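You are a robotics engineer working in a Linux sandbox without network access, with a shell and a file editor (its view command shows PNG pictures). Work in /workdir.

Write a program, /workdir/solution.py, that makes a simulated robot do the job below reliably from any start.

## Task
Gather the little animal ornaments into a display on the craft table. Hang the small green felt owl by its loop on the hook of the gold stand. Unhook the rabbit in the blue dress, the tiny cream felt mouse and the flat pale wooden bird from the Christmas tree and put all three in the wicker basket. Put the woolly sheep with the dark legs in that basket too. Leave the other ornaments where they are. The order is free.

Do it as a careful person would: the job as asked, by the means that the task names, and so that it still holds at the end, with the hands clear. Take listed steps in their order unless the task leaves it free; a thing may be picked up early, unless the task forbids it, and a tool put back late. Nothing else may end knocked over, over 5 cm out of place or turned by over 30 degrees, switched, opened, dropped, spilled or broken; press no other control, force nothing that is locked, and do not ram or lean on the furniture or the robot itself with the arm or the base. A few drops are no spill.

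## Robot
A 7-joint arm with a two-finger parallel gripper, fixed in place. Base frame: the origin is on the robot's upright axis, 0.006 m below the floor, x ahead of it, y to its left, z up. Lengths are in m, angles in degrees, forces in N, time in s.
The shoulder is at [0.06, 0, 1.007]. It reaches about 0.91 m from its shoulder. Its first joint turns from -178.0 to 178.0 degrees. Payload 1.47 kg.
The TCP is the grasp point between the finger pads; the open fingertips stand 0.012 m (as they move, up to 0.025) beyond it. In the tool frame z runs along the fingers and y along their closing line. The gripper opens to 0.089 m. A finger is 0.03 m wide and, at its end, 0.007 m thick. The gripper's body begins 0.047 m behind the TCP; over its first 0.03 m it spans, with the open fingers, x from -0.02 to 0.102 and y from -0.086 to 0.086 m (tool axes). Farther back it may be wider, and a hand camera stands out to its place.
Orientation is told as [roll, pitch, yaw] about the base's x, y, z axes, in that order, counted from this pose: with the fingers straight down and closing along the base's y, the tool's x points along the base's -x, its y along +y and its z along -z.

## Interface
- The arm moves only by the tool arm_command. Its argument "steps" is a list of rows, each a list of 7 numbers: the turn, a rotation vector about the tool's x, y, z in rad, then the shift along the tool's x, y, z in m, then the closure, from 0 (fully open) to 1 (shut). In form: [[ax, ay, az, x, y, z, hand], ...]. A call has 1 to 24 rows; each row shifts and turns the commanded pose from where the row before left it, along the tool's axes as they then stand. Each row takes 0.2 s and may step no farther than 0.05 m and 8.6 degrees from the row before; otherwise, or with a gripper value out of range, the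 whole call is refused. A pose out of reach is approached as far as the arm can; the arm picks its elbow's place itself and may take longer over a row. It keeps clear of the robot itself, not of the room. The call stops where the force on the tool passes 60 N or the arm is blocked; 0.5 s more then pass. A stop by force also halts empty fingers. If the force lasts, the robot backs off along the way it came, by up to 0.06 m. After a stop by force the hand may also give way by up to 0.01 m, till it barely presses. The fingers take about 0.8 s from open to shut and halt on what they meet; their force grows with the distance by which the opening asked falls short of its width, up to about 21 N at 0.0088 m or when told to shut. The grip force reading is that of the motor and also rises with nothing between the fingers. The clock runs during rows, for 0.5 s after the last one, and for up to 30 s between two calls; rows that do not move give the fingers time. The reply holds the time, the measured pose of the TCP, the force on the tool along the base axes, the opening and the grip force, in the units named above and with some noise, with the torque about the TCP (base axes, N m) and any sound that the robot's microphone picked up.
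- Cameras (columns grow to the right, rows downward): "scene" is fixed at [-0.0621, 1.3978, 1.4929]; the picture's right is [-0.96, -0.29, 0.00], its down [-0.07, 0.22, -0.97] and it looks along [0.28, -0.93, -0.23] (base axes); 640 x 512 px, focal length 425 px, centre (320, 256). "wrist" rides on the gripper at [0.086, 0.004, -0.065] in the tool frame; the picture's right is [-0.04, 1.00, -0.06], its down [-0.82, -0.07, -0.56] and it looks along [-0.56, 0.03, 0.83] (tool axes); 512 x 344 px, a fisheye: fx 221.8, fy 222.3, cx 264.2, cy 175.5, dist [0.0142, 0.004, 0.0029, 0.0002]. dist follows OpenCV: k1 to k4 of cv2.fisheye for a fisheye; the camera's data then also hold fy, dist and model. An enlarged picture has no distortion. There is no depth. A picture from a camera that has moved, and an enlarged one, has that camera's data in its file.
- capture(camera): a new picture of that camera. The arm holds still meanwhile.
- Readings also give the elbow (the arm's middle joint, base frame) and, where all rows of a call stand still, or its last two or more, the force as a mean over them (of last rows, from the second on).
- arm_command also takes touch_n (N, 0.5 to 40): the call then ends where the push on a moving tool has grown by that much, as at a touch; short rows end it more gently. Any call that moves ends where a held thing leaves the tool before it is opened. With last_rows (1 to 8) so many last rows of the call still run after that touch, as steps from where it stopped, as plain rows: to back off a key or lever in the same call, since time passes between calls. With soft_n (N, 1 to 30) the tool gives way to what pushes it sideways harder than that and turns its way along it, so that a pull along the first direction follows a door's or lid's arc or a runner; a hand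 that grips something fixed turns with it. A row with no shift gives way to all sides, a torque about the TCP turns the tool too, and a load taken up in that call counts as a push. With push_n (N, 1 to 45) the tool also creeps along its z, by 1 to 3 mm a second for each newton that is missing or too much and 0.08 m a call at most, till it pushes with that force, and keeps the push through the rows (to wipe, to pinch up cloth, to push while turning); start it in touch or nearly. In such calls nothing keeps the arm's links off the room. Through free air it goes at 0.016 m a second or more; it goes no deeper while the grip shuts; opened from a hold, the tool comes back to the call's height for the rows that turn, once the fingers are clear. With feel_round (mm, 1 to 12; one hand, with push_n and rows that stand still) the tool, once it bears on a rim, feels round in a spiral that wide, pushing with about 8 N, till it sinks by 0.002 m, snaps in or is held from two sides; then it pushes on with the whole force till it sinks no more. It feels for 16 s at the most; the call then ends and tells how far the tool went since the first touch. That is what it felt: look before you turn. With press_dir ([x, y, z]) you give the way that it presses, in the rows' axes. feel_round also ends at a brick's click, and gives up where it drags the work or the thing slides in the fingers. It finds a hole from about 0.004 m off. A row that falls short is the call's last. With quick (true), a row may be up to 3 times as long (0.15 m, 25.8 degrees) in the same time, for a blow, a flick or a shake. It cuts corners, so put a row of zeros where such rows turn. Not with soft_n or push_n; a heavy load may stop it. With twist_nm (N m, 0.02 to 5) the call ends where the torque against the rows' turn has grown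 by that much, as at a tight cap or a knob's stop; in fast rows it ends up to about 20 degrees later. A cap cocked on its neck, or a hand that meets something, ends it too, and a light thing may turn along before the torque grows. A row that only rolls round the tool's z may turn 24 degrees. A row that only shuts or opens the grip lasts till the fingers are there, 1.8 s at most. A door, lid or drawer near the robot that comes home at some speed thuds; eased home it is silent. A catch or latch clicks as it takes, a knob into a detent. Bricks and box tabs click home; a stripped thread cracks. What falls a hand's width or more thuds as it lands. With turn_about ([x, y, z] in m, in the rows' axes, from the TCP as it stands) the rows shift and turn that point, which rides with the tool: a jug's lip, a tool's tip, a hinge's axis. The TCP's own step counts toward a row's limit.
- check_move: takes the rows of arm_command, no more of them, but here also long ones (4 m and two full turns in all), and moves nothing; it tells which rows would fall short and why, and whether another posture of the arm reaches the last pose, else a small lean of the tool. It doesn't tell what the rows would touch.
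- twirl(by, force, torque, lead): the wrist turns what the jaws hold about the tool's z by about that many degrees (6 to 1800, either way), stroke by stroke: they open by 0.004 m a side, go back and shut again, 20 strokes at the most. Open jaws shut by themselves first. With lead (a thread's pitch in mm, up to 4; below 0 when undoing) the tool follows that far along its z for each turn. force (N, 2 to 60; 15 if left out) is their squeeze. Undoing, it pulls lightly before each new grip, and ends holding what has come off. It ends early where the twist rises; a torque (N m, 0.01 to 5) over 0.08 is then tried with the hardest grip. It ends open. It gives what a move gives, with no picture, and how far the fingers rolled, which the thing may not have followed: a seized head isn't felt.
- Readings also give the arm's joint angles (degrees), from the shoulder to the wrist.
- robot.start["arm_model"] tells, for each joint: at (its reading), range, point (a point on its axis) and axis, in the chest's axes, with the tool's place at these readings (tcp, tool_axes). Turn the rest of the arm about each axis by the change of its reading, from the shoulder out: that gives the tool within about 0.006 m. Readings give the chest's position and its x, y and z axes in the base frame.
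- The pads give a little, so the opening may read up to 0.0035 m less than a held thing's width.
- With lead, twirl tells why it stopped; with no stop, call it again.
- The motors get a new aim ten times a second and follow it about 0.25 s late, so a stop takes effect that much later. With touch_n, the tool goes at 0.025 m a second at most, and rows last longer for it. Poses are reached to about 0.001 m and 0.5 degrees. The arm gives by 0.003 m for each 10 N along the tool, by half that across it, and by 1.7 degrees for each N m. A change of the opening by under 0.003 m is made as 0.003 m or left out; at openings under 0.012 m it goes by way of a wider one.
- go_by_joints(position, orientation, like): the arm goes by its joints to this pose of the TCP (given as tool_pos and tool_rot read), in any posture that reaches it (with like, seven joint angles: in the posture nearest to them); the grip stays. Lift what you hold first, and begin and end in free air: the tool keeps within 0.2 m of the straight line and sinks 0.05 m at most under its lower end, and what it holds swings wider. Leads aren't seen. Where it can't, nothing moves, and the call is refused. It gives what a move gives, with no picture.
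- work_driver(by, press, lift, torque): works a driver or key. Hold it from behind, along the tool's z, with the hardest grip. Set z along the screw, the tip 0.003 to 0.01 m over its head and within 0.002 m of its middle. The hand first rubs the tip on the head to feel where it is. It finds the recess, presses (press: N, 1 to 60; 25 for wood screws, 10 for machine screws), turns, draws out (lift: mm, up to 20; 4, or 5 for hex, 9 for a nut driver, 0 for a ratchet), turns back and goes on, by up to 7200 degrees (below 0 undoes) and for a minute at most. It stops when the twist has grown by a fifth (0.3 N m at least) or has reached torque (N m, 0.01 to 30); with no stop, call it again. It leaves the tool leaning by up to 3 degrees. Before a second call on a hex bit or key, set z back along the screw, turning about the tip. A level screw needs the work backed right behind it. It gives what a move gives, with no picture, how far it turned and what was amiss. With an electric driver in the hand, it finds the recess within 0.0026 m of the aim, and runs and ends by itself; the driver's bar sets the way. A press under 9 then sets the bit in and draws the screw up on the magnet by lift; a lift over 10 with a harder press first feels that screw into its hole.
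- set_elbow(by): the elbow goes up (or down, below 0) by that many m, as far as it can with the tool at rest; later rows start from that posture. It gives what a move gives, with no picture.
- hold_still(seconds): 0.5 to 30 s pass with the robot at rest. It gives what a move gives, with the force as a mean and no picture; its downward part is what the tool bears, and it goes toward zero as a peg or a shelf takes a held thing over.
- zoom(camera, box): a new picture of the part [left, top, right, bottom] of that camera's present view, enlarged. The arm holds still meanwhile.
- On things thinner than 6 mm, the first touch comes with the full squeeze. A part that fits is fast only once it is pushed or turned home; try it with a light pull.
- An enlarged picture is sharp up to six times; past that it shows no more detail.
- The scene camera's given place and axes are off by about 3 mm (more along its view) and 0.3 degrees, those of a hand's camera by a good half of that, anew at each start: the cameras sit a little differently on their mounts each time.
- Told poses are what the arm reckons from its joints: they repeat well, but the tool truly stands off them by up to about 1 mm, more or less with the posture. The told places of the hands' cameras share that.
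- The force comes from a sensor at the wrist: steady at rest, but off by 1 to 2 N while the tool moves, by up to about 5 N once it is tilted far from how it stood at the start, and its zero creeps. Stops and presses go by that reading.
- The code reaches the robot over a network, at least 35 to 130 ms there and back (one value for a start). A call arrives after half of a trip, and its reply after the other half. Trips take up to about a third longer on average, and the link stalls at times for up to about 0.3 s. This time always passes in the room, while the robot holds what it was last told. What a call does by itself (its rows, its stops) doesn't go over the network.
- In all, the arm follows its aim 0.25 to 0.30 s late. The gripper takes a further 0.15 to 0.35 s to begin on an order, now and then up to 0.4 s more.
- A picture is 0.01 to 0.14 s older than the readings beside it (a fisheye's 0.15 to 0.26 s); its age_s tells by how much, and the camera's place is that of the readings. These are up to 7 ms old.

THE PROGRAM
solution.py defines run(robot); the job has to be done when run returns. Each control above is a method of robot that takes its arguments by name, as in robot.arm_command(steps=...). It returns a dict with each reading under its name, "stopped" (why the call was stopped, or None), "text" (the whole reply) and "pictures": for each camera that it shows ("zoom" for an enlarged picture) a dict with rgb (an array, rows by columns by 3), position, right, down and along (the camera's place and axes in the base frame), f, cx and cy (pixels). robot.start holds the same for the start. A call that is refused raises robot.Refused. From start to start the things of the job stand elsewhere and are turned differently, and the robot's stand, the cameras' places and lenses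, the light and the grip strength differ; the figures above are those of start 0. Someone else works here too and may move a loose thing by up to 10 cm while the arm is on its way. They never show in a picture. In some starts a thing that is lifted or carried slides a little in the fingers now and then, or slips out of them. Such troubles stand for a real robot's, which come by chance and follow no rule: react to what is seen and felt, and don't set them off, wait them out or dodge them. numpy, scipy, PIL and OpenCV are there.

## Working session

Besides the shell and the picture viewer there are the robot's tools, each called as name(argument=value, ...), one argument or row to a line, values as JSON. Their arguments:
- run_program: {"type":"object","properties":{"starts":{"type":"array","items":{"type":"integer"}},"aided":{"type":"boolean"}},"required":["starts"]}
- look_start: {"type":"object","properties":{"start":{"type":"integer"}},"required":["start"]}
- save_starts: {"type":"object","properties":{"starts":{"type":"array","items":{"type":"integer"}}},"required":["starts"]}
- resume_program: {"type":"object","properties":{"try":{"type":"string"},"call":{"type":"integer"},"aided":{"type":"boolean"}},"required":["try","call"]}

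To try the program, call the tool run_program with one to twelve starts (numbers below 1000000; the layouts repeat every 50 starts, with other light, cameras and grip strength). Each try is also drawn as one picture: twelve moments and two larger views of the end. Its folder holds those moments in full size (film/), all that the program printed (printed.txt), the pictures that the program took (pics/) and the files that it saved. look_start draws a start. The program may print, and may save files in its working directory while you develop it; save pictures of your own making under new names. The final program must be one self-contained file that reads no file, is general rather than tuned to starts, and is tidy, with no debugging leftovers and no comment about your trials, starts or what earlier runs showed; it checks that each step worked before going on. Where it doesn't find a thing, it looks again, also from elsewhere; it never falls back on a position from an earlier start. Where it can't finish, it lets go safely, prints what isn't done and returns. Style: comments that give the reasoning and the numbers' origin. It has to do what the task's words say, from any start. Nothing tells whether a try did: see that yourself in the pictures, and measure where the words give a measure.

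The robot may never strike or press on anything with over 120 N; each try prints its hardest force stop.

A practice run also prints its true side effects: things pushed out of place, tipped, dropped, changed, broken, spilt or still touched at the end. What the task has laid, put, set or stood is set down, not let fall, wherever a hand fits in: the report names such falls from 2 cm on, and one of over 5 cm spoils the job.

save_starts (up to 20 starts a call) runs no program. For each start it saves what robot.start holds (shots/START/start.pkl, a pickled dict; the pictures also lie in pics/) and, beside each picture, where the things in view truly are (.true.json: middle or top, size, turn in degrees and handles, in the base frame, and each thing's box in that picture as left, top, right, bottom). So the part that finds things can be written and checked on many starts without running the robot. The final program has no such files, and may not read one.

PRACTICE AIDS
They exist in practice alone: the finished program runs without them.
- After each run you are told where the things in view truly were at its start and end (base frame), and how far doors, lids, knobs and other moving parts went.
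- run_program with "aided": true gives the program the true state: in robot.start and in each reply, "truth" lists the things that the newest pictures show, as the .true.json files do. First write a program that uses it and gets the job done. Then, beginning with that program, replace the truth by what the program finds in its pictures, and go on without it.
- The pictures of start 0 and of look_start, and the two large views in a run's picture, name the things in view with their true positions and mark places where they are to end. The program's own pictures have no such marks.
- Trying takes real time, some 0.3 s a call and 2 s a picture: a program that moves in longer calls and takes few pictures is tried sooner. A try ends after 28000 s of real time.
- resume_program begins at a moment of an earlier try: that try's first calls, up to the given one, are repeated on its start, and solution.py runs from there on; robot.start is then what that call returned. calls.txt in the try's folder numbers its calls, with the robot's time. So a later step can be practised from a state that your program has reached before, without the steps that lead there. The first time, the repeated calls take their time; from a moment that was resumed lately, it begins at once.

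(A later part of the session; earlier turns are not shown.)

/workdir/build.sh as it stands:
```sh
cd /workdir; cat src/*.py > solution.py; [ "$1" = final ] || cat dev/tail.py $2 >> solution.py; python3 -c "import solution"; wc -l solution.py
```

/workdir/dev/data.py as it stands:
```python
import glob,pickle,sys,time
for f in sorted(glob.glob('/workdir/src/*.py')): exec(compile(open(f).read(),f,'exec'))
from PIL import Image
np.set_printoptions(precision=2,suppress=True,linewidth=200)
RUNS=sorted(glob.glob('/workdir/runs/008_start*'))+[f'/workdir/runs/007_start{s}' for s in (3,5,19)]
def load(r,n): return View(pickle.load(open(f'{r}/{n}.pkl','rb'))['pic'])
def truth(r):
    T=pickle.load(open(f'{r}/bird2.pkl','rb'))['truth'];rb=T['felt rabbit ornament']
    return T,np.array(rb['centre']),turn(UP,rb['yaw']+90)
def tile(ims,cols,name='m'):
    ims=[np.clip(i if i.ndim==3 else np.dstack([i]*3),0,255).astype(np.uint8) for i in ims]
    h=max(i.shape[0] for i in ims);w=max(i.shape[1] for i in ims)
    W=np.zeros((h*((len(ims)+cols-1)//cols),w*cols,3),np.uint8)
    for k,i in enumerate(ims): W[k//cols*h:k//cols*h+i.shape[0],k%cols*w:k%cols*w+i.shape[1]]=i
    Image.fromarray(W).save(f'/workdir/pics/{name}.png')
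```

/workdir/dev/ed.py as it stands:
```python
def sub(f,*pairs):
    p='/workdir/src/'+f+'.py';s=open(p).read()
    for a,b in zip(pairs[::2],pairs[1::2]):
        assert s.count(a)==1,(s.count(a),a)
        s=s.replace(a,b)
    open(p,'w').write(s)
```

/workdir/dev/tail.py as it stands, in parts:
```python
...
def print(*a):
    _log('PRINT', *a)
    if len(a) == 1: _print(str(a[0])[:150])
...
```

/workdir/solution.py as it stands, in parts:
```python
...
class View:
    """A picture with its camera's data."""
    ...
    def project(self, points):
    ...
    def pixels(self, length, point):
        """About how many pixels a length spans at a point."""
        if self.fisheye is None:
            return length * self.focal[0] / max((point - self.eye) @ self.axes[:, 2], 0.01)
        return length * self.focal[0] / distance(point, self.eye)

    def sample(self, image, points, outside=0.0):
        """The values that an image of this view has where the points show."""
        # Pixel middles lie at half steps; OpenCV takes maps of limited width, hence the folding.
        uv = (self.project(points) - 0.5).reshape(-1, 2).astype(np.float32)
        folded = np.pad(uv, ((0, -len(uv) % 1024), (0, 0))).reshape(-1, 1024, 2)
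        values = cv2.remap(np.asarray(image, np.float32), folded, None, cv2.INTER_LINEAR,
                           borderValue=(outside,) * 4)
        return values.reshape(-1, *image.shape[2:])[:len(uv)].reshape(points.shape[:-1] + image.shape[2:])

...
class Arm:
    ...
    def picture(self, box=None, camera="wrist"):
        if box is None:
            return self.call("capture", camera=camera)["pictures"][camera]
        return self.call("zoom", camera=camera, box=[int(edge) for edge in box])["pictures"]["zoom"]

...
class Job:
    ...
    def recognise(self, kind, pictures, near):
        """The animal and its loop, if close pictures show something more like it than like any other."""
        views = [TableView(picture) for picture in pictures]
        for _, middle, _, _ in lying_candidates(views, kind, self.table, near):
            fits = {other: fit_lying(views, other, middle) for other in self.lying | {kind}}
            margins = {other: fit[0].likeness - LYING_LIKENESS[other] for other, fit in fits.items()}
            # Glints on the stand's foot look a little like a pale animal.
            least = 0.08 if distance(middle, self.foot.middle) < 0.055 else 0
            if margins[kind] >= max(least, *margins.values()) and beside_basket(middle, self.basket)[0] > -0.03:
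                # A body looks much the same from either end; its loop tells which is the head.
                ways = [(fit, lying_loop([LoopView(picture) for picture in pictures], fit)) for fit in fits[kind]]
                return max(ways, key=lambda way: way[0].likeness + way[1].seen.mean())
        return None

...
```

View /workdir/pics/m.png

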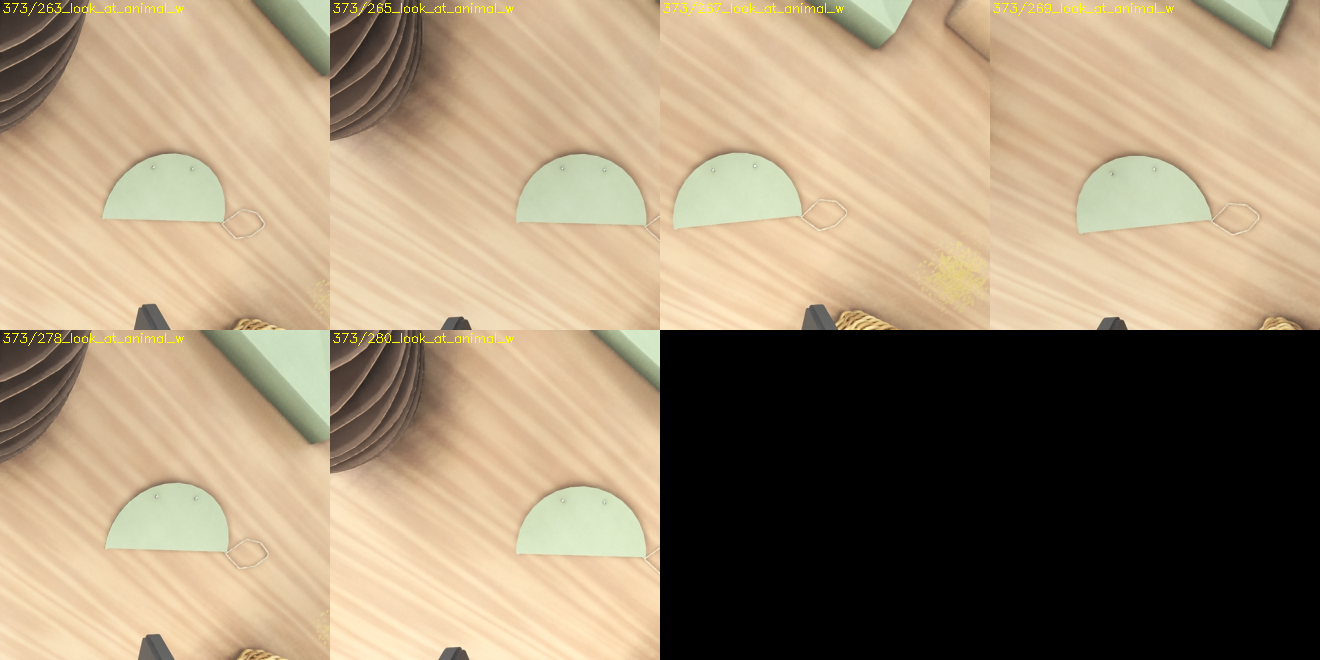

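```bash
cd /workdir/dev; python3 - <<'E'
from ed import *
sub('a_geometry',
'''    def sample(self, image''','''    def frames(self, point, radius):
        """Whether all that lies within a radius of a point is in the picture."""
        return (np.abs(self.project(point) - self.size / 2) + self.pixels(radius, point) < self.size / 2).all()

    def sample(self, image''')
sub('g_job',
'''            fits = {other: fit_lying''','''            if not all(view.frames(middle, 0.035) for view in views):
                continue  # the picture's edge may cut an animal's size off a larger thing
            fits = {other: fit_lying''')
E
cd ..; sh build.sh final; cd dev; cat > t_fr.py <<'E'
from data import *
import re; sys.path.insert(0,'/workdir')
import solution as S
out=[]
for f in sorted(glob.glob('/workdir/runs/0[34]*/log.txt')):
    L=open(f).read().split('\n'); ns=[]; mid=None; d=f[:-8]
    for i,l in enumerate(L):
        m=re.match(r'(\d+) look_at_animal',l)
        if m: ns.append(int(m.group(1))+1)
        m=re.search(r'fit:\w+/2 .*middle=\[([^\]]*)\]',l)
        if m: mid=np.array(m.group(1).split(),float)
        if 'lying_loop' in l and 'lying_loop' not in L[i-1] and mid is not None:
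            fs=[glob.glob(f'{d}/{n:03d}_*pkl') for n in ns[-2:]]
            if not all(fs) or len(fs)<2: continue
            vs=[S.View(pickle.load(open(x[0],'rb'))['pic']) for x in fs]
            out.append((max([r for r in np.arange(0,0.13,0.005) if all(v.frames(mid,r) for v in vs)],default=-1),d[14:],ns[-1],mid))
print(len(out))
for o in sorted(out,key=lambda o:o[0])[:14]: print(o)
E
python3 t_fr.py
```

```text
1572 solution.py
354
(np.float64(0.005), '033_start152', 307, array([0.49, 0.47, 0.77]))
(np.float64(0.01), '041_start373', 269, array([0.82, 0.34, 0.78]))
(np.float64(0.01), '045_start418', 220, array([0.39, 0.34, 0.78]))
(np.float64(0.015), '032_start169', 245, array([0.17, 0.84, 0.79]))
(np.float64(0.035), '031_start117', 231, array([0.56, 0.02, 0.78]))
(np.float64(0.035), '034_start168', 24, array([0.39, 0.34, 0.78]))
(np.float64(0.055), '032_start169', 70, array([0.16, 0.83, 0.78]))
(np.float64(0.055), '032_start169', 94, array([0.16, 0.83, 0.78]))
(np.float64(0.055), '032_start169', 118, array([0.16, 0.83, 0.78]))
(np.float64(0.055), '032_start169', 142, array([0.16, 0.83, 0.78]))
(np.float64(0.055), '032_start169', 166, array([0.15, 0.83, 0.79]))
(np.float64(0.065), '043_start372', 54, array([0.39, 0.26, 0.78]))
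(np.float64(0.085), '044_start173', 182, array([0.56, 0.02, 0.79]))
(np.float64(0.095), '045_start414', 322, array([0.5 , 0.04, 0.76]))
```

```bash
cd /workdir; ls; ls src; wc -l src/* solution.py; cat build.sh; cat dev/x11.py
```

```text
build.sh
dev
dump.py
pics
runs
shots
solution.py
src
start0
a_geometry.py
b_tree.py
c_table.py
d_owl.py
e_arm.py
f_room.py
f_whook.py
g_job.py
   166 src/a_geometry.py
   166 src/b_tree.py
   219 src/c_table.py
    72 src/d_owl.py
   208 src/e_arm.py
   151 src/f_room.py
    98 src/f_whook.py
   492 src/g_job.py
  1572 solution.py
  3144 total
cd /workdir; cat src/*.py > solution.py; [ "$1" = final ] || cat dev/tail.py $2 >> solution.py; python3 -c "import solution"; wc -l solution.py

def _run(robot):
    job = Job(robot); job.table_end = 37.2; job.survey_table()
    _print(job.attempt("owl")); job.recover()
    job.find("basket", job.look_at_basket); job.pick_up("sheep")
    job.basket = job.basket._replace(middle=job.basket.middle + [0.05, -0.03, 0])
    job.lay_in_basket("sheep", 1); job.check_basket("sheep", True); job.check_basket("sheep", True); job.recover()
```

```bash
cd /workdir; sed -n 1,520p solution.py
```

```text
"""Gather the animal ornaments: sheep, mouse, bird and rabbit into the basket, the owl onto the stand's hook.

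There is no depth, so each thing is found by fitting its shape and colours to pictures that the hand's
camera takes from several places: first a survey, then a close look right before the hand goes there.
Heights are settled by touch. Each step is checked by the fingers' gap, the force or a new picture;
after any trouble the arm backs out the way it came, sets down what it holds and looks anew.

Lengths are in m and angles in degrees, in the base frame, unless a comment says otherwise.
"""

from contextlib import suppress
from typing import NamedTuple

import cv2
import numpy as np
from scipy.spatial import KDTree
from scipy.spatial.transform import Rotation

# ----------------------------------------------------------------------------
# Geometry
# ----------------------------------------------------------------------------

X, Y, UP = np.eye(3)
MM = 0.001


def unit(v):
    v = np.asarray(v, float)
    return v / np.linalg.norm(v, axis=-1, keepdims=True)


def level(v):
    """The horizontal part of a vector."""
    return np.asarray(v, float) * [1, 1, 0]


def heading(degrees):
    a = np.radians(degrees)
    return np.stack([np.cos(a), np.sin(a), np.zeros_like(a)], -1)


def bearing(v):
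    return float(np.degrees(np.arctan2(v[1], v[0])))


def wrap(degrees, period=360):
    return (degrees + period / 2) % period - period / 2


def turn(axis, degrees):
    """Rotation matrix about an axis; a stack of them for an array of angles."""
    return Rotation.from_rotvec(np.multiply.outer(np.radians(degrees), axis)).as_matrix()


def angle_between(R0, R1):
    return float(np.degrees(Rotation.from_matrix(R0.T @ R1).magnitude()))


def distance(a, b):
    return float(np.linalg.norm(np.subtract(a, b)))


def along_polyline(corners, spacing):
    """Evenly spread points on a polyline, and its direction at each."""
    points, directions = [], []
    for a, b in zip(corners[:-1], corners[1:]):
        n = max(1, round(distance(a, b) / spacing))
        points += [a + (b - a) * (i + 0.5) / n for i in range(n)]
        directions += [unit(b - a)] * n
    return np.array(points), np.array(directions)


def placed(points, positions, rotations):
    """Model points (m, 3) under each of n poses: (n, m, 3)."""
    return positions[:, None] + points @ np.swapaxes(rotations, -1, -2)


def grid(*axes):
    """All combinations of the given values, one a row."""
    return np.stack(np.meshgrid(*axes, indexing="ij"), -1).reshape(-1, len(axes))


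def climb(score, guess, spread, rounds=10, samples=300):
    """Maximise score (rows of parameters -> values) near a guess by a shrinking random search."""
    random = np.random.default_rng(0)
    elite = np.atleast_2d(np.asarray(guess, float))
    for shrink in np.geomspace(1, 0.05, rounds):
        parents = elite[random.integers(len(elite), size=samples)]
        tried = np.vstack([elite, parents + random.normal(size=parents.shape) * spread * shrink])
        values = score(tried)
        elite = tried[np.argsort(-values)[:8]]
    return elite[0], float(values.max())


def best_apart(points, values, spacing, count):
    """Indices of the highest values whose points keep a spacing from each other."""
    values, chosen = np.array(values, float), []
    while len(chosen) < count and np.isfinite(values).any():
        chosen.append(int(np.argmax(values)))
        values[np.linalg.norm(points - points[chosen[-1]], axis=1) < spacing] = -np.inf
    return chosen


# ----------------------------------------------------------------------------
# Pictures
# ----------------------------------------------------------------------------


def blur(image, sigma):
    return cv2.GaussianBlur(np.asarray(image, np.float32), (0, 0), sigma)


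def ramp(value, low, high):
    """0 at low, 1 at high, straight between and flat beyond."""
    return np.clip((value - low) / (high - low), 0, 1)


class View:
    """A picture with its camera's data."""

    def __init__(self, picture):
        self.rgb = np.asarray(picture["rgb"], np.float32)
        self.eye = np.array(picture["position"], float)
        self.axes = np.column_stack([picture["right"], picture["down"], picture["along"]])
        self.focal = np.array([picture["f"], picture.get("fy", picture["f"])])
        self.centre = np.array([picture["cx"], picture["cy"]])
        self.fisheye = picture["dist"] if picture.get("model") == "fisheye" else None
        self.size = np.array(self.rgb.shape[1::-1])

    def project(self, points):
        d = (points - self.eye) @ self.axes
        if self.fisheye is None:
            scale = 1 / np.maximum(d[..., 2], 1e-6)
        else:
            off_axis = np.maximum(np.hypot(d[..., 0], d[..., 1]), 1e-9)
            angle = np.arctan2(off_axis, d[..., 2])
            scale = angle * np.polyval([*self.fisheye[::-1], 1], angle**2) / off_axis
        return self.centre + self.focal * d[..., :2] * scale[..., None]

    def pixels(self, length, point):
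        """About how many pixels a length spans at a point."""
        if self.fisheye is None:
            return length * self.focal[0] / max((point - self.eye) @ self.axes[:, 2], 0.01)
        return length * self.focal[0] / distance(point, self.eye)

    def frames(self, point, radius):
        """Whether all that lies within a radius of a point is in the picture."""
        return (np.abs(self.project(point) - self.size / 2) + self.pixels(radius, point) < self.size / 2).all()

    def sample(self, image, points, outside=0.0):
        """The values that an image of this view has where the points show."""
        # Pixel middles lie at half steps; OpenCV takes maps of limited width, hence the folding.
        uv = (self.project(points) - 0.5).reshape(-1, 2).astype(np.float32)
        folded = np.pad(uv, ((0, -len(uv) % 1024), (0, 0))).reshape(-1, 1024, 2)
        values = cv2.remap(np.asarray(image, np.float32), folded, None, cv2.INTER_LINEAR,
                           borderValue=(outside,) * 4)
        return values.reshape(-1, *image.shape[2:])[:len(uv)].reshape(points.shape[:-1] + image.shape[2:])

    def tones(self, sigma=0.7):
        """Brightness, redness (R over G) and yellowness (G over B) as logarithms.

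        Exposure and colour cast then only add constants, which drop out against a reference
        in the same picture.
        """
        r, g, b = np.moveaxis(np.log(blur(self.rgb, sigma) + 8), -1, 0)
        return np.dstack([(r + g + b) / 3, r - g, g - b])


# ----------------------------------------------------------------------------
# Seeing the ornaments on the tree
# ----------------------------------------------------------------------------
# Shapes are the things' own dimensions, measured on pictures rectified to scale. An ornament's
# frame has its origin at the knot, where the loop meets the body: z runs up through the loop,
# y across it and x through its opening.

# All ornaments have the same stiff loop, 28 mm wide and 35 mm tall, of 1.8 mm cord.
LOOP = MM * np.array([(0, 0, 0), (0, 14, 12), (0, 12.5, 23), (0, 2, 34), (0, -2, 34),
                      (0, -12.5, 23), (0, -14, 12), (0, 0, 0)])
LOOP_MIDDLE = 17 * MM * UP
CORD = 1.8 * MM

# The round animals as (height, radius) in mm, from head to hem.
PROFILES = {
    "rabbit": [(-27, 7.5), (-34, 11), (-41, 9.5), (-50, 13), (-70, 17.5), (-88, 20.5),
               (-100, 19), (-108, 14)],
    "mouse": [(-3, 5.5), (-8, 5.2), (-13.5, 4), (-18, 5.5), (-28, 7.2), (-33, 5)],
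}
# The bird is a plate; its outline as (across, height) in mm, from the knot by tail and beak.
BIRD_OUTLINE = MM * np.array([(0, 0), (-16, -9), (-29, -30), (14, -29), (32, -14), (15, -12), (0, 0)])


class TreeView(View):
    """A picture of the tree, with maps of what stands out from the needles."""

    def __init__(self, picture):
        super().__init__(picture)
        self.pale = self.stands_out(0)
        cream, blue = (ramp(cv2.morphologyEx(image, cv2.MORPH_OPEN, np.ones((3, 3))), 0.35, 0.7)
                       for image in (self.pale, self.stands_out(2)))
        self.solid = {"mouse": cream, "bird": cream, "rabbit": blue}

    def stands_out(self, channel):
        """How far red (0) or blue (2) rises over that of the needles, which fill most of the picture.

        Brightness counts as well as hue, since overexposure may bleach the ornaments' own colours.
        """
        rgb = blur(self.rgb, 0.7)
        own, green = rgb[..., channel], rgb[..., 1]
        needles = own < np.percentile(own, 70)
        rise = own + 1.5 * np.minimum(own - green * own[needles].mean() / green[needles].mean(), 20)
        rise = np.where(own > 235, np.maximum(rise, own), rise)
        dull, bright = np.percentile(rise, [40, 99])
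        return (rise - dull) / (bright - dull)


def foliage_bearing(view):
    """The mean bearing of the needles around eye level: nothing else is so dark, coarse and green."""
    brightness, redness, _ = np.moveaxis(view.tones(), -1, 0)
    coarseness = blur(np.abs(brightness - blur(brightness, 2)), 4)
    rays = grid(bearing(view.axes[:, 2]) + np.arange(-50, 51), np.linspace(-0.35, 0.1, 20))
    points = view.eye + heading(rays[:, 0]) + rays[:, 1:] * UP
    brightness, redness, coarseness = (view.sample(blur(m, 2), points) for m in (brightness, redness, coarseness))
    # The brightest things in view, walls or window, tell what white looks like.
    white = brightness > np.percentile(brightness, 90)
    needles = ((brightness < brightness[white].mean() - 0.4) & (redness < np.median(redness[white]) + 0.02)
               & (coarseness > 0.025))
    return float(np.median(rays[needles, 0])) if needles.mean() > 0.05 else None


def line_contrast(view, image, points, directions, thickness):
    """How much an image is higher on a thin line than on the higher of its two sides."""
    aside = 1.1 * thickness * unit(np.cross(points - view.eye, directions) + 1e-9)
    beside = np.maximum(view.sample(image, points + aside), view.sample(image, points - aside))
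    return view.sample(image, points) - beside


def hanging_loop_score(views, knots, yaws):
    """Evidence for a loop over each knot. Needles hide its top, so only the lower part counts."""
    points, directions = along_polyline(LOOP, 3 * MM)
    lower = (points[:, 2] > 2 * MM) & (points[:, 2] < 23 * MM)
    R = turn(UP, yaws)
    points, directions = placed(points[lower], knots, R), placed(directions[lower], 0 * knots, R)
    return np.mean([ramp(line_contrast(v, v.pale, points, directions, CORD), 0, 0.35).mean(1)
                    for v in views], 0)


def outline_samples(kind):
    """Points (across, height) just inside and just outside an ornament's outline."""
    if kind == "bird":
        edge, directions = along_polyline(BIRD_OUTLINE, 7 * MM)
        middle = edge.mean(0)
        inside = np.vstack([middle + 0.8 * (edge - middle), middle + 0.4 * (edge[::3] - middle)])
        return inside, edge + 5 * MM * directions[:, ::-1] * [1, -1]
    heights, radii = MM * np.array(PROFILES[kind][::-1]).T
    h = np.linspace(heights[0], heights[-1], 10)
    r = np.interp(h, heights, radii)
    margin = 2 * MM + 0.15 * radii.max()
    inside = np.vstack([np.column_stack([k * r, h]) for k in (-0.75, 0, 0.75)])
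    outside = np.vstack([np.column_stack([k * (r + margin), h]) for k in (-1, 1)])
    # Nothing hangs under the feet, which reach a fifth of the body's length below the hem.
    under = [(k * radii[0], 1.25 * heights[0]) for k in (-1, -0.3, 0.3, 1)]
    return inside, np.vstack([outside, under])


def body_score(views, kind, knots, yaws=None):
    """Pale inside the outline in every view and dark around it: 1 at best.

    The round animals show every view the same outline; the bird's plate faces along its yaw.
    """
    inside, outside = outline_samples(kind)
    filled, around = [], []
    for view in views:
        across = heading(yaws + 90) if kind == "bird" else unit(np.cross(knots - view.eye, UP))
        for samples, values in ((inside, filled), (outside, around)):
            points = knots[:, None] + samples[:, :1] * across[:, None] + samples[:, 1:] * UP
            values.append(view.sample(view.solid[kind], points))
    # The two worst views count: a thin plate may be missed by the one that sees it edge on.
    return np.sort(filled, 0)[:2].mean((0, 2)) - np.mean(around, (0, 2))


class Hanging:
    """An ornament on its twig, fitted near a guess at its knot."""

    def __init__(self, views, kind, knot, reach):
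        self.kind = kind
        yaws = np.arange(0.0, 360, 15)

        def body(rows):
            return body_score(views, kind, rows[:, :3], rows[:, 3])

        def loop(rows):
            return hanging_loop_score(views, rows[:, :3], rows[:, 4])

        # The body's broad peak leads to the loop's sharp one.
        rough, _ = climb(body, [[*knot, yaw] for yaw in yaws], [reach] * 3 + [10], rounds=6)
        steps = MM * np.arange(-6, 6.1, 1.5)
        rows = np.append(rough, 0) + grid(steps, steps, steps[1:-1], [0], yaws[:12])
        rows = rows[np.argsort(-loop(rows))[:300]]
        rows = rows[np.argsort(-loop(rows) - body(rows))[:8]]
        best, _ = climb(lambda r: body(r) + loop(r), rows, [1.5 * MM] * 3 + [8, 8], rounds=6)
        self.knot, self.plate_yaw, self.loop_yaw = best[:3], best[3], best[4]
        self.body, self.loop = float(body(best[None])[0]), float(loop(best[None])[0])


def pale_places(views, kind, middle):
    """Points within 0.25 m of a place that have an ornament's colour in every view."""
    steps = np.arange(-0.25, 0.25, 4 * MM, dtype=np.float32)
    places = grid(steps, steps, steps) + middle.astype(np.float32)
    for view in views:
        # A wall or a window is pale too, but has no needles near it. The map is widened so
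        # that nothing thin falls between the points.
        pale = cv2.dilate(view.solid[kind] * (blur(view.solid[kind], 20) < 0.9), np.ones((3, 5)))
        if len(places):
            places = places[view.sample(pale, places) > 0.5]
    return places


def hanging_candidates(views, kind, middle):
    """The two likeliest ornaments of a kind around a place, best first."""
    places = pale_places(views, kind, middle)
    if not len(places):
        return []
    knots = places - outline_samples(kind)[0][:, 1].mean() * UP
    scores = np.full(len(knots), -np.inf)
    for part in np.array_split(np.arange(len(knots)), len(knots) // 5000 + 1):
        for yaw in np.arange(0.0, 360, 15) if kind == "bird" else [0.0]:
            tried = body_score(views, kind, knots[part], np.full(len(part), yaw))
            scores[part] = np.maximum(scores[part], tried)
    fits = [Hanging(views, kind, knots[i], 4 * MM) for i in best_apart(knots, scores, 0.025, 6)]
    # A loop tells an ornament from a gap in the needles, but a clear one no better than a faint one.
    merits = [fit.body + 0.3 * min(fit.loop, 0.45) for fit in fits]
    return [fits[i] for i in best_apart(np.array([fit.knot for fit in fits]), merits, 0.02, 2)]


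# ----------------------------------------------------------------------------
# Seeing the things on the table
# ----------------------------------------------------------------------------


class TableView(View):
    """A picture of the table, with its tones told against those of the wood."""

    def __init__(self, picture):
        super().__init__(picture)
        # The table top is by far the largest bright, warm surface in view. Warmth is capped, or the
        # gold foot would outshine it; the lowest rows show the hand.
        red, _, blue = np.moveaxis(blur(self.rgb, 2), -1, 0)
        warmth = np.minimum(1.3 * red - blue, 0.55 * red)
        warmth[-len(warmth) // 5:] = 0
        tones = self.tones()
        coarseness = np.log(blur(np.abs(tones[..., 0] - blur(tones[..., 0], 1.2)), 2) + 0.002)
        tones = np.dstack([tones, coarseness])
        tones -= np.median(tones[warmth > 0.7 * np.percentile(warmth, 95)], 0)
        self.gold = tones[..., 2]
        # A tint is brightness, redness, yellowness and coarseness, scaled to a like spread on bare wood.
        self.tint = tones * np.float32([0.2, 1, 1, 0.08])
        self.wood = np.abs(blur(self.tint[..., :3], 1)).max(2) < 0.07


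def table_places(height, spacing):
    """A level grid over what the arm reaches ahead of it and to its sides."""
    places = grid(np.arange(-0.25, 1.05, spacing), np.arange(-1, 1, spacing), [height])
    return places[np.abs(np.linalg.norm(places[:, :2], axis=1) - 0.66) < 0.39]


def table_height(views):
    """The height at which the wood's grain and outline agree between the views."""
    details = []
    for view in views:
        bright = cv2.erode(np.uint8(view.tint[..., 0] > -0.07), np.ones((7, 7)))
        detail = (blur(view.tint, 0.7) - blur(view.tint, 3)) * [3, 1, 1, 0]
        details.append(np.clip(detail, -0.02, 0.02) * (bright * (blur(view.wood, 15) > 0.4))[..., None])

    def agreement(height):
        seen = np.array([v.sample(d, table_places(height, 4 * MM)) for v, d in zip(views, details)])
        return (seen.sum(0)**2).sum() / ((seen**2).sum() + 1e-9)

    rough = max(np.arange(0.6, 0.95, 8 * MM), key=agreement)
    return float(max(rough + MM * np.arange(-8, 9), key=agreement))


class Pattern:
    """How a thing looks from above: patches of tint, with a margin of bare wood around them.

    Each patch is (x, y, half length, half width) in mm and a tint. `height` is that of its widest
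    outline over the table; `squareness` is 2 for ellipses and more for rounded boxes.
    """

    def __init__(self, patches, height, spacing, squareness=2):
        self.height = height
        self.hue = np.multiply(patches[0][1], [0, 1, 1, 1])  # what is left of its main tint in any shade
        self.radius = MM * min(patches[0][0][2:])
        steps = spacing * np.arange(-40, 41)
        points = grid(steps, steps, [0]) @ turn(UP, 17)  # askew, so no row runs along an edge
        tints, used = np.zeros((len(points), 4)), np.zeros(len(points), bool)
        for patch, tint in patches:
            offsets, halves = points[:, :2] - MM * np.array(patch[:2]), MM * np.array(patch[2:])
            tints[np.linalg.norm(offsets / halves, squareness, axis=1) < 1] = tint
            used |= np.linalg.norm(offsets / (halves + 3 * spacing), squareness, axis=1) < 1
        self.points, self.inside = points[used], tints[used].any(1)
        self.middle, self.length = self.points[self.inside].mean(0), np.ptp(self.points[self.inside], axis=0).max()
        sides = (unit(self.points - self.middle + 1e-9) @ heading(np.arange(0.0, 360, 20)).T > 0.9)
        sides[self.inside] = False
        self.sides = np.float32(sides / sides.sum(0))  # weights that average the margin sector by sector
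        # Tints far outside the pattern's own belong to the floor or the tree, and must not dominate.
        slack = 0.3 * np.ptp(tints, axis=0)
        self.lowest, self.highest = np.float32([tints.min(0) - slack, tints.max(0) + slack])
        self.slopes = np.float32(np.linalg.qr(self.points + UP)[0])
        self.tints = self.evened(np.float32(tints[used]))

    def evened(self, tints):
        """Tints without their mean and without any steady slope, such as the edge of a shadow gives."""
        return tints - self.slopes @ (self.slopes.T @ tints)

    def spill(self, tints):
        """How far the hue goes on past the outline on its worst side: about 1 on the tip of a larger thing."""
        hue = tints @ np.float32(self.hue)
        sides = hue @ self.sides
        wood = np.median(sides, 1)
        return (sides.max(1) - wood) / np.maximum(hue[:, self.inside].mean(1) - wood, 1e-6)

    def likeness(self, views, positions, rotations):
        """Correlation with the pictures, 1 at best; contrasts as faint as the grain count little."""
        points, values = placed(self.points, positions, rotations), []
        for view in views:
            tints = view.sample(view.tint, points)
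            seen = self.evened(np.clip(tints, self.lowest, self.highest))
            spread = np.sqrt(((seen**2).mean((1, 2)) + 0.015**2) * (self.tints**2).mean())
            # Wicker and gold share their hue with the floor beyond the table's edge.
            doubt = 0.4 * ramp(self.spill(tints), 0.8, 1.2) if self.hue[2] < 0 else 0
            values.append((seen * self.tints).mean((1, 2)) / spread * (1 - doubt))
        # The two best views count: the hand or the basket may hide a thing from the others.
        return np.sort(values, 0)[-2:].mean(0)


# Tints as measured against the wood. The animals lie with the knot at the origin and the loop along x.
GREEN_FELT, WING = (0.06, -0.13, -0.02, 0), (0.05, -0.07, -0.04, 0)
WOOL, DARK_FELT = (0.08, -0.10, -0.08, 0), (-0.07, 0, -0.15, 0)
CREAM, BLUE_FELT = (0.04, -0.09, -0.13, 0), (0.04, -0.2, -0.26, 0)
WICKER, GOLD = (-0.03, 0, 0.09, 0.09), (0, -0.05, 0.25, 0)
PATTERNS = {
    "owl": Pattern([((-33, 0, 17.5, 12), GREEN_FELT), ((-11.5, 0, 11, 13.7), GREEN_FELT),
                    ((-31, 13.5, 13, 3), WING), ((-31, -13.5, 13, 3), WING)], 15 * MM, 2.5 * MM),
    "sheep": Pattern([((-17, 4, 16, 23), WOOL), ((-13, 25, 5, 5), WOOL), ((-11, -21, 6, 9), DARK_FELT),
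                      ((-41, -6, 9, 3.5), DARK_FELT), ((-41, 16, 9, 3.5), DARK_FELT)], 15 * MM, 3 * MM),
    "mouse": Pattern([((-25, 0, 12, 7), CREAM), ((-5, 0, 7, 5.5), CREAM)], 10 * MM, 2 * MM),
    "bird": Pattern([((-20, 0, 10, 22), CREAM), ((-10, -2, 8, 10), CREAM), ((-25, -19, 5, 8), CREAM),
                     ((-17, 22, 4, 8), CREAM)], 4 * MM, 2.5 * MM),
    "rabbit": Pattern([((-84, 0, 25, 21), BLUE_FELT), ((-62, 0, 19, 16), BLUE_FELT), ((-33, 0, 10, 11), CREAM),
                       ((-12, 0, 12, 7), CREAM), ((-119, 0, 10, 9), CREAM)], 20 * MM, 4 * MM),
    "basket": Pattern([((0, 0, 134, 97), WICKER)], 88 * MM, 9 * MM, squareness=7),
    "foot": Pattern([((0, 0, 58, 58), GOLD)], 6 * MM, 6 * MM),
}


class Lying(NamedTuple):
    likeness: float
    middle: np.ndarray
    yaw: float
    origin: np.ndarray


def fit_lying(views, kind, middle):
    """A thing near a guess at its middle, fitted both ways round: the likelier way first."""
    pattern = PATTERNS[kind]

    def pose(rows):
        # The last parameter's sign tells which side is up.
        R = turn(UP, rows[:, 3]) @ turn(X, 180 * (rows[:, 4] < 0))
        return rows[:, :3] - R @ pattern.middle, R

    def score(rows):
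        return pattern.likeness(views, *pose(rows))

    # Only several views can tell the height.
    reach, rise = 0.12 * pattern.length, 4 * MM if len(views) > 1 else 0
    rows = np.append(middle, [0, 0]) + grid([0], [0], [0], np.arange(0, 360, 20), [-1, 1])
    rough, _ = climb(score, rows, [reach, reach, rise, 10, 0], rounds=4, samples=150)
    fits = []
    for yaw in rough[3], rough[3] + 180:
        sides = [climb(score, [*rough[:3], yaw, side], [reach / 2, reach / 2, rise, 5, 0], rounds=5, samples=50)
                 for side in (-1, 1)]
        best, likeness = max(sides, key=lambda side: side[1])
        fits.append(Lying(likeness, best[:3], best[3], pose(best[None])[0][0]))
    return sorted(fits, key=lambda fit: -fit.likeness)


def lying_candidates(views, kind, table, near=None):
    """The likeliest things of a kind on the table, or within a shove of a place on it; best first."""
    pattern = PATTERNS[kind]
    places = table_places(table + pattern.height, max(5 * MM, pattern.radius / 6))
    if near is not None:
        places = places[np.linalg.norm(level(places - near), axis=1) < 0.14]
    ring = pattern.radius * heading(np.arange(0.0, 360, 30))
    inner, outer = places[:, None] + 0.6 * ring[::3], places[:, None] + ring * (1.3 + 0.02 / pattern.radius)
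    # A cheap first sieve: the right hue in the middle, and wood rather than that hue around it.
    merits = []
    for view in views:
        hue = np.clip(view.tint @ pattern.hue / (pattern.hue @ pattern.hue), 0, 0.8)
        merits.append((view.sample(hue, inner).mean(1) - view.sample(hue, outer).mean(1))
                      * np.sqrt(view.sample(view.wood, outer).mean(1)))
    chosen = best_apart(places, np.sort(merits, 0)[-2:].mean(0), 0.03 + pattern.radius, 6 if near is None else 3)
    fits = [fit_lying(views, kind, places[i])[0] for i in chosen]
    return sorted(fits, key=lambda fit: -fit.likeness)


# The stand's 6 mm rod from its upturned tip down to the middle of its foot, with the hook along x.
ROD = MM * np.array([(76, 0, 306), (65.5, 0, 298), (-11, 0, 298), (-41, 0, 287), (-48, 0, 183),
                     (-35, 0, 70), (0, 0, 15)])
ROD_THICKNESS = 6 * MM


def rod_score(views, feet, yaws):
    """The share of the stand's upper half that shows as a line yellower than what lies behind it."""
    points, directions = along_polyline(ROD[:5], 6 * MM)
    R = turn(UP, yaws)
    points, directions = placed(points, feet, R), placed(directions, 0 * feet, R)
    return np.mean([np.tanh(line_contrast(v, v.gold, points, directions, 0.7 * ROD_THICKNESS) / 0.15)
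                    .clip(0).mean(1) for v in views], 0)
```

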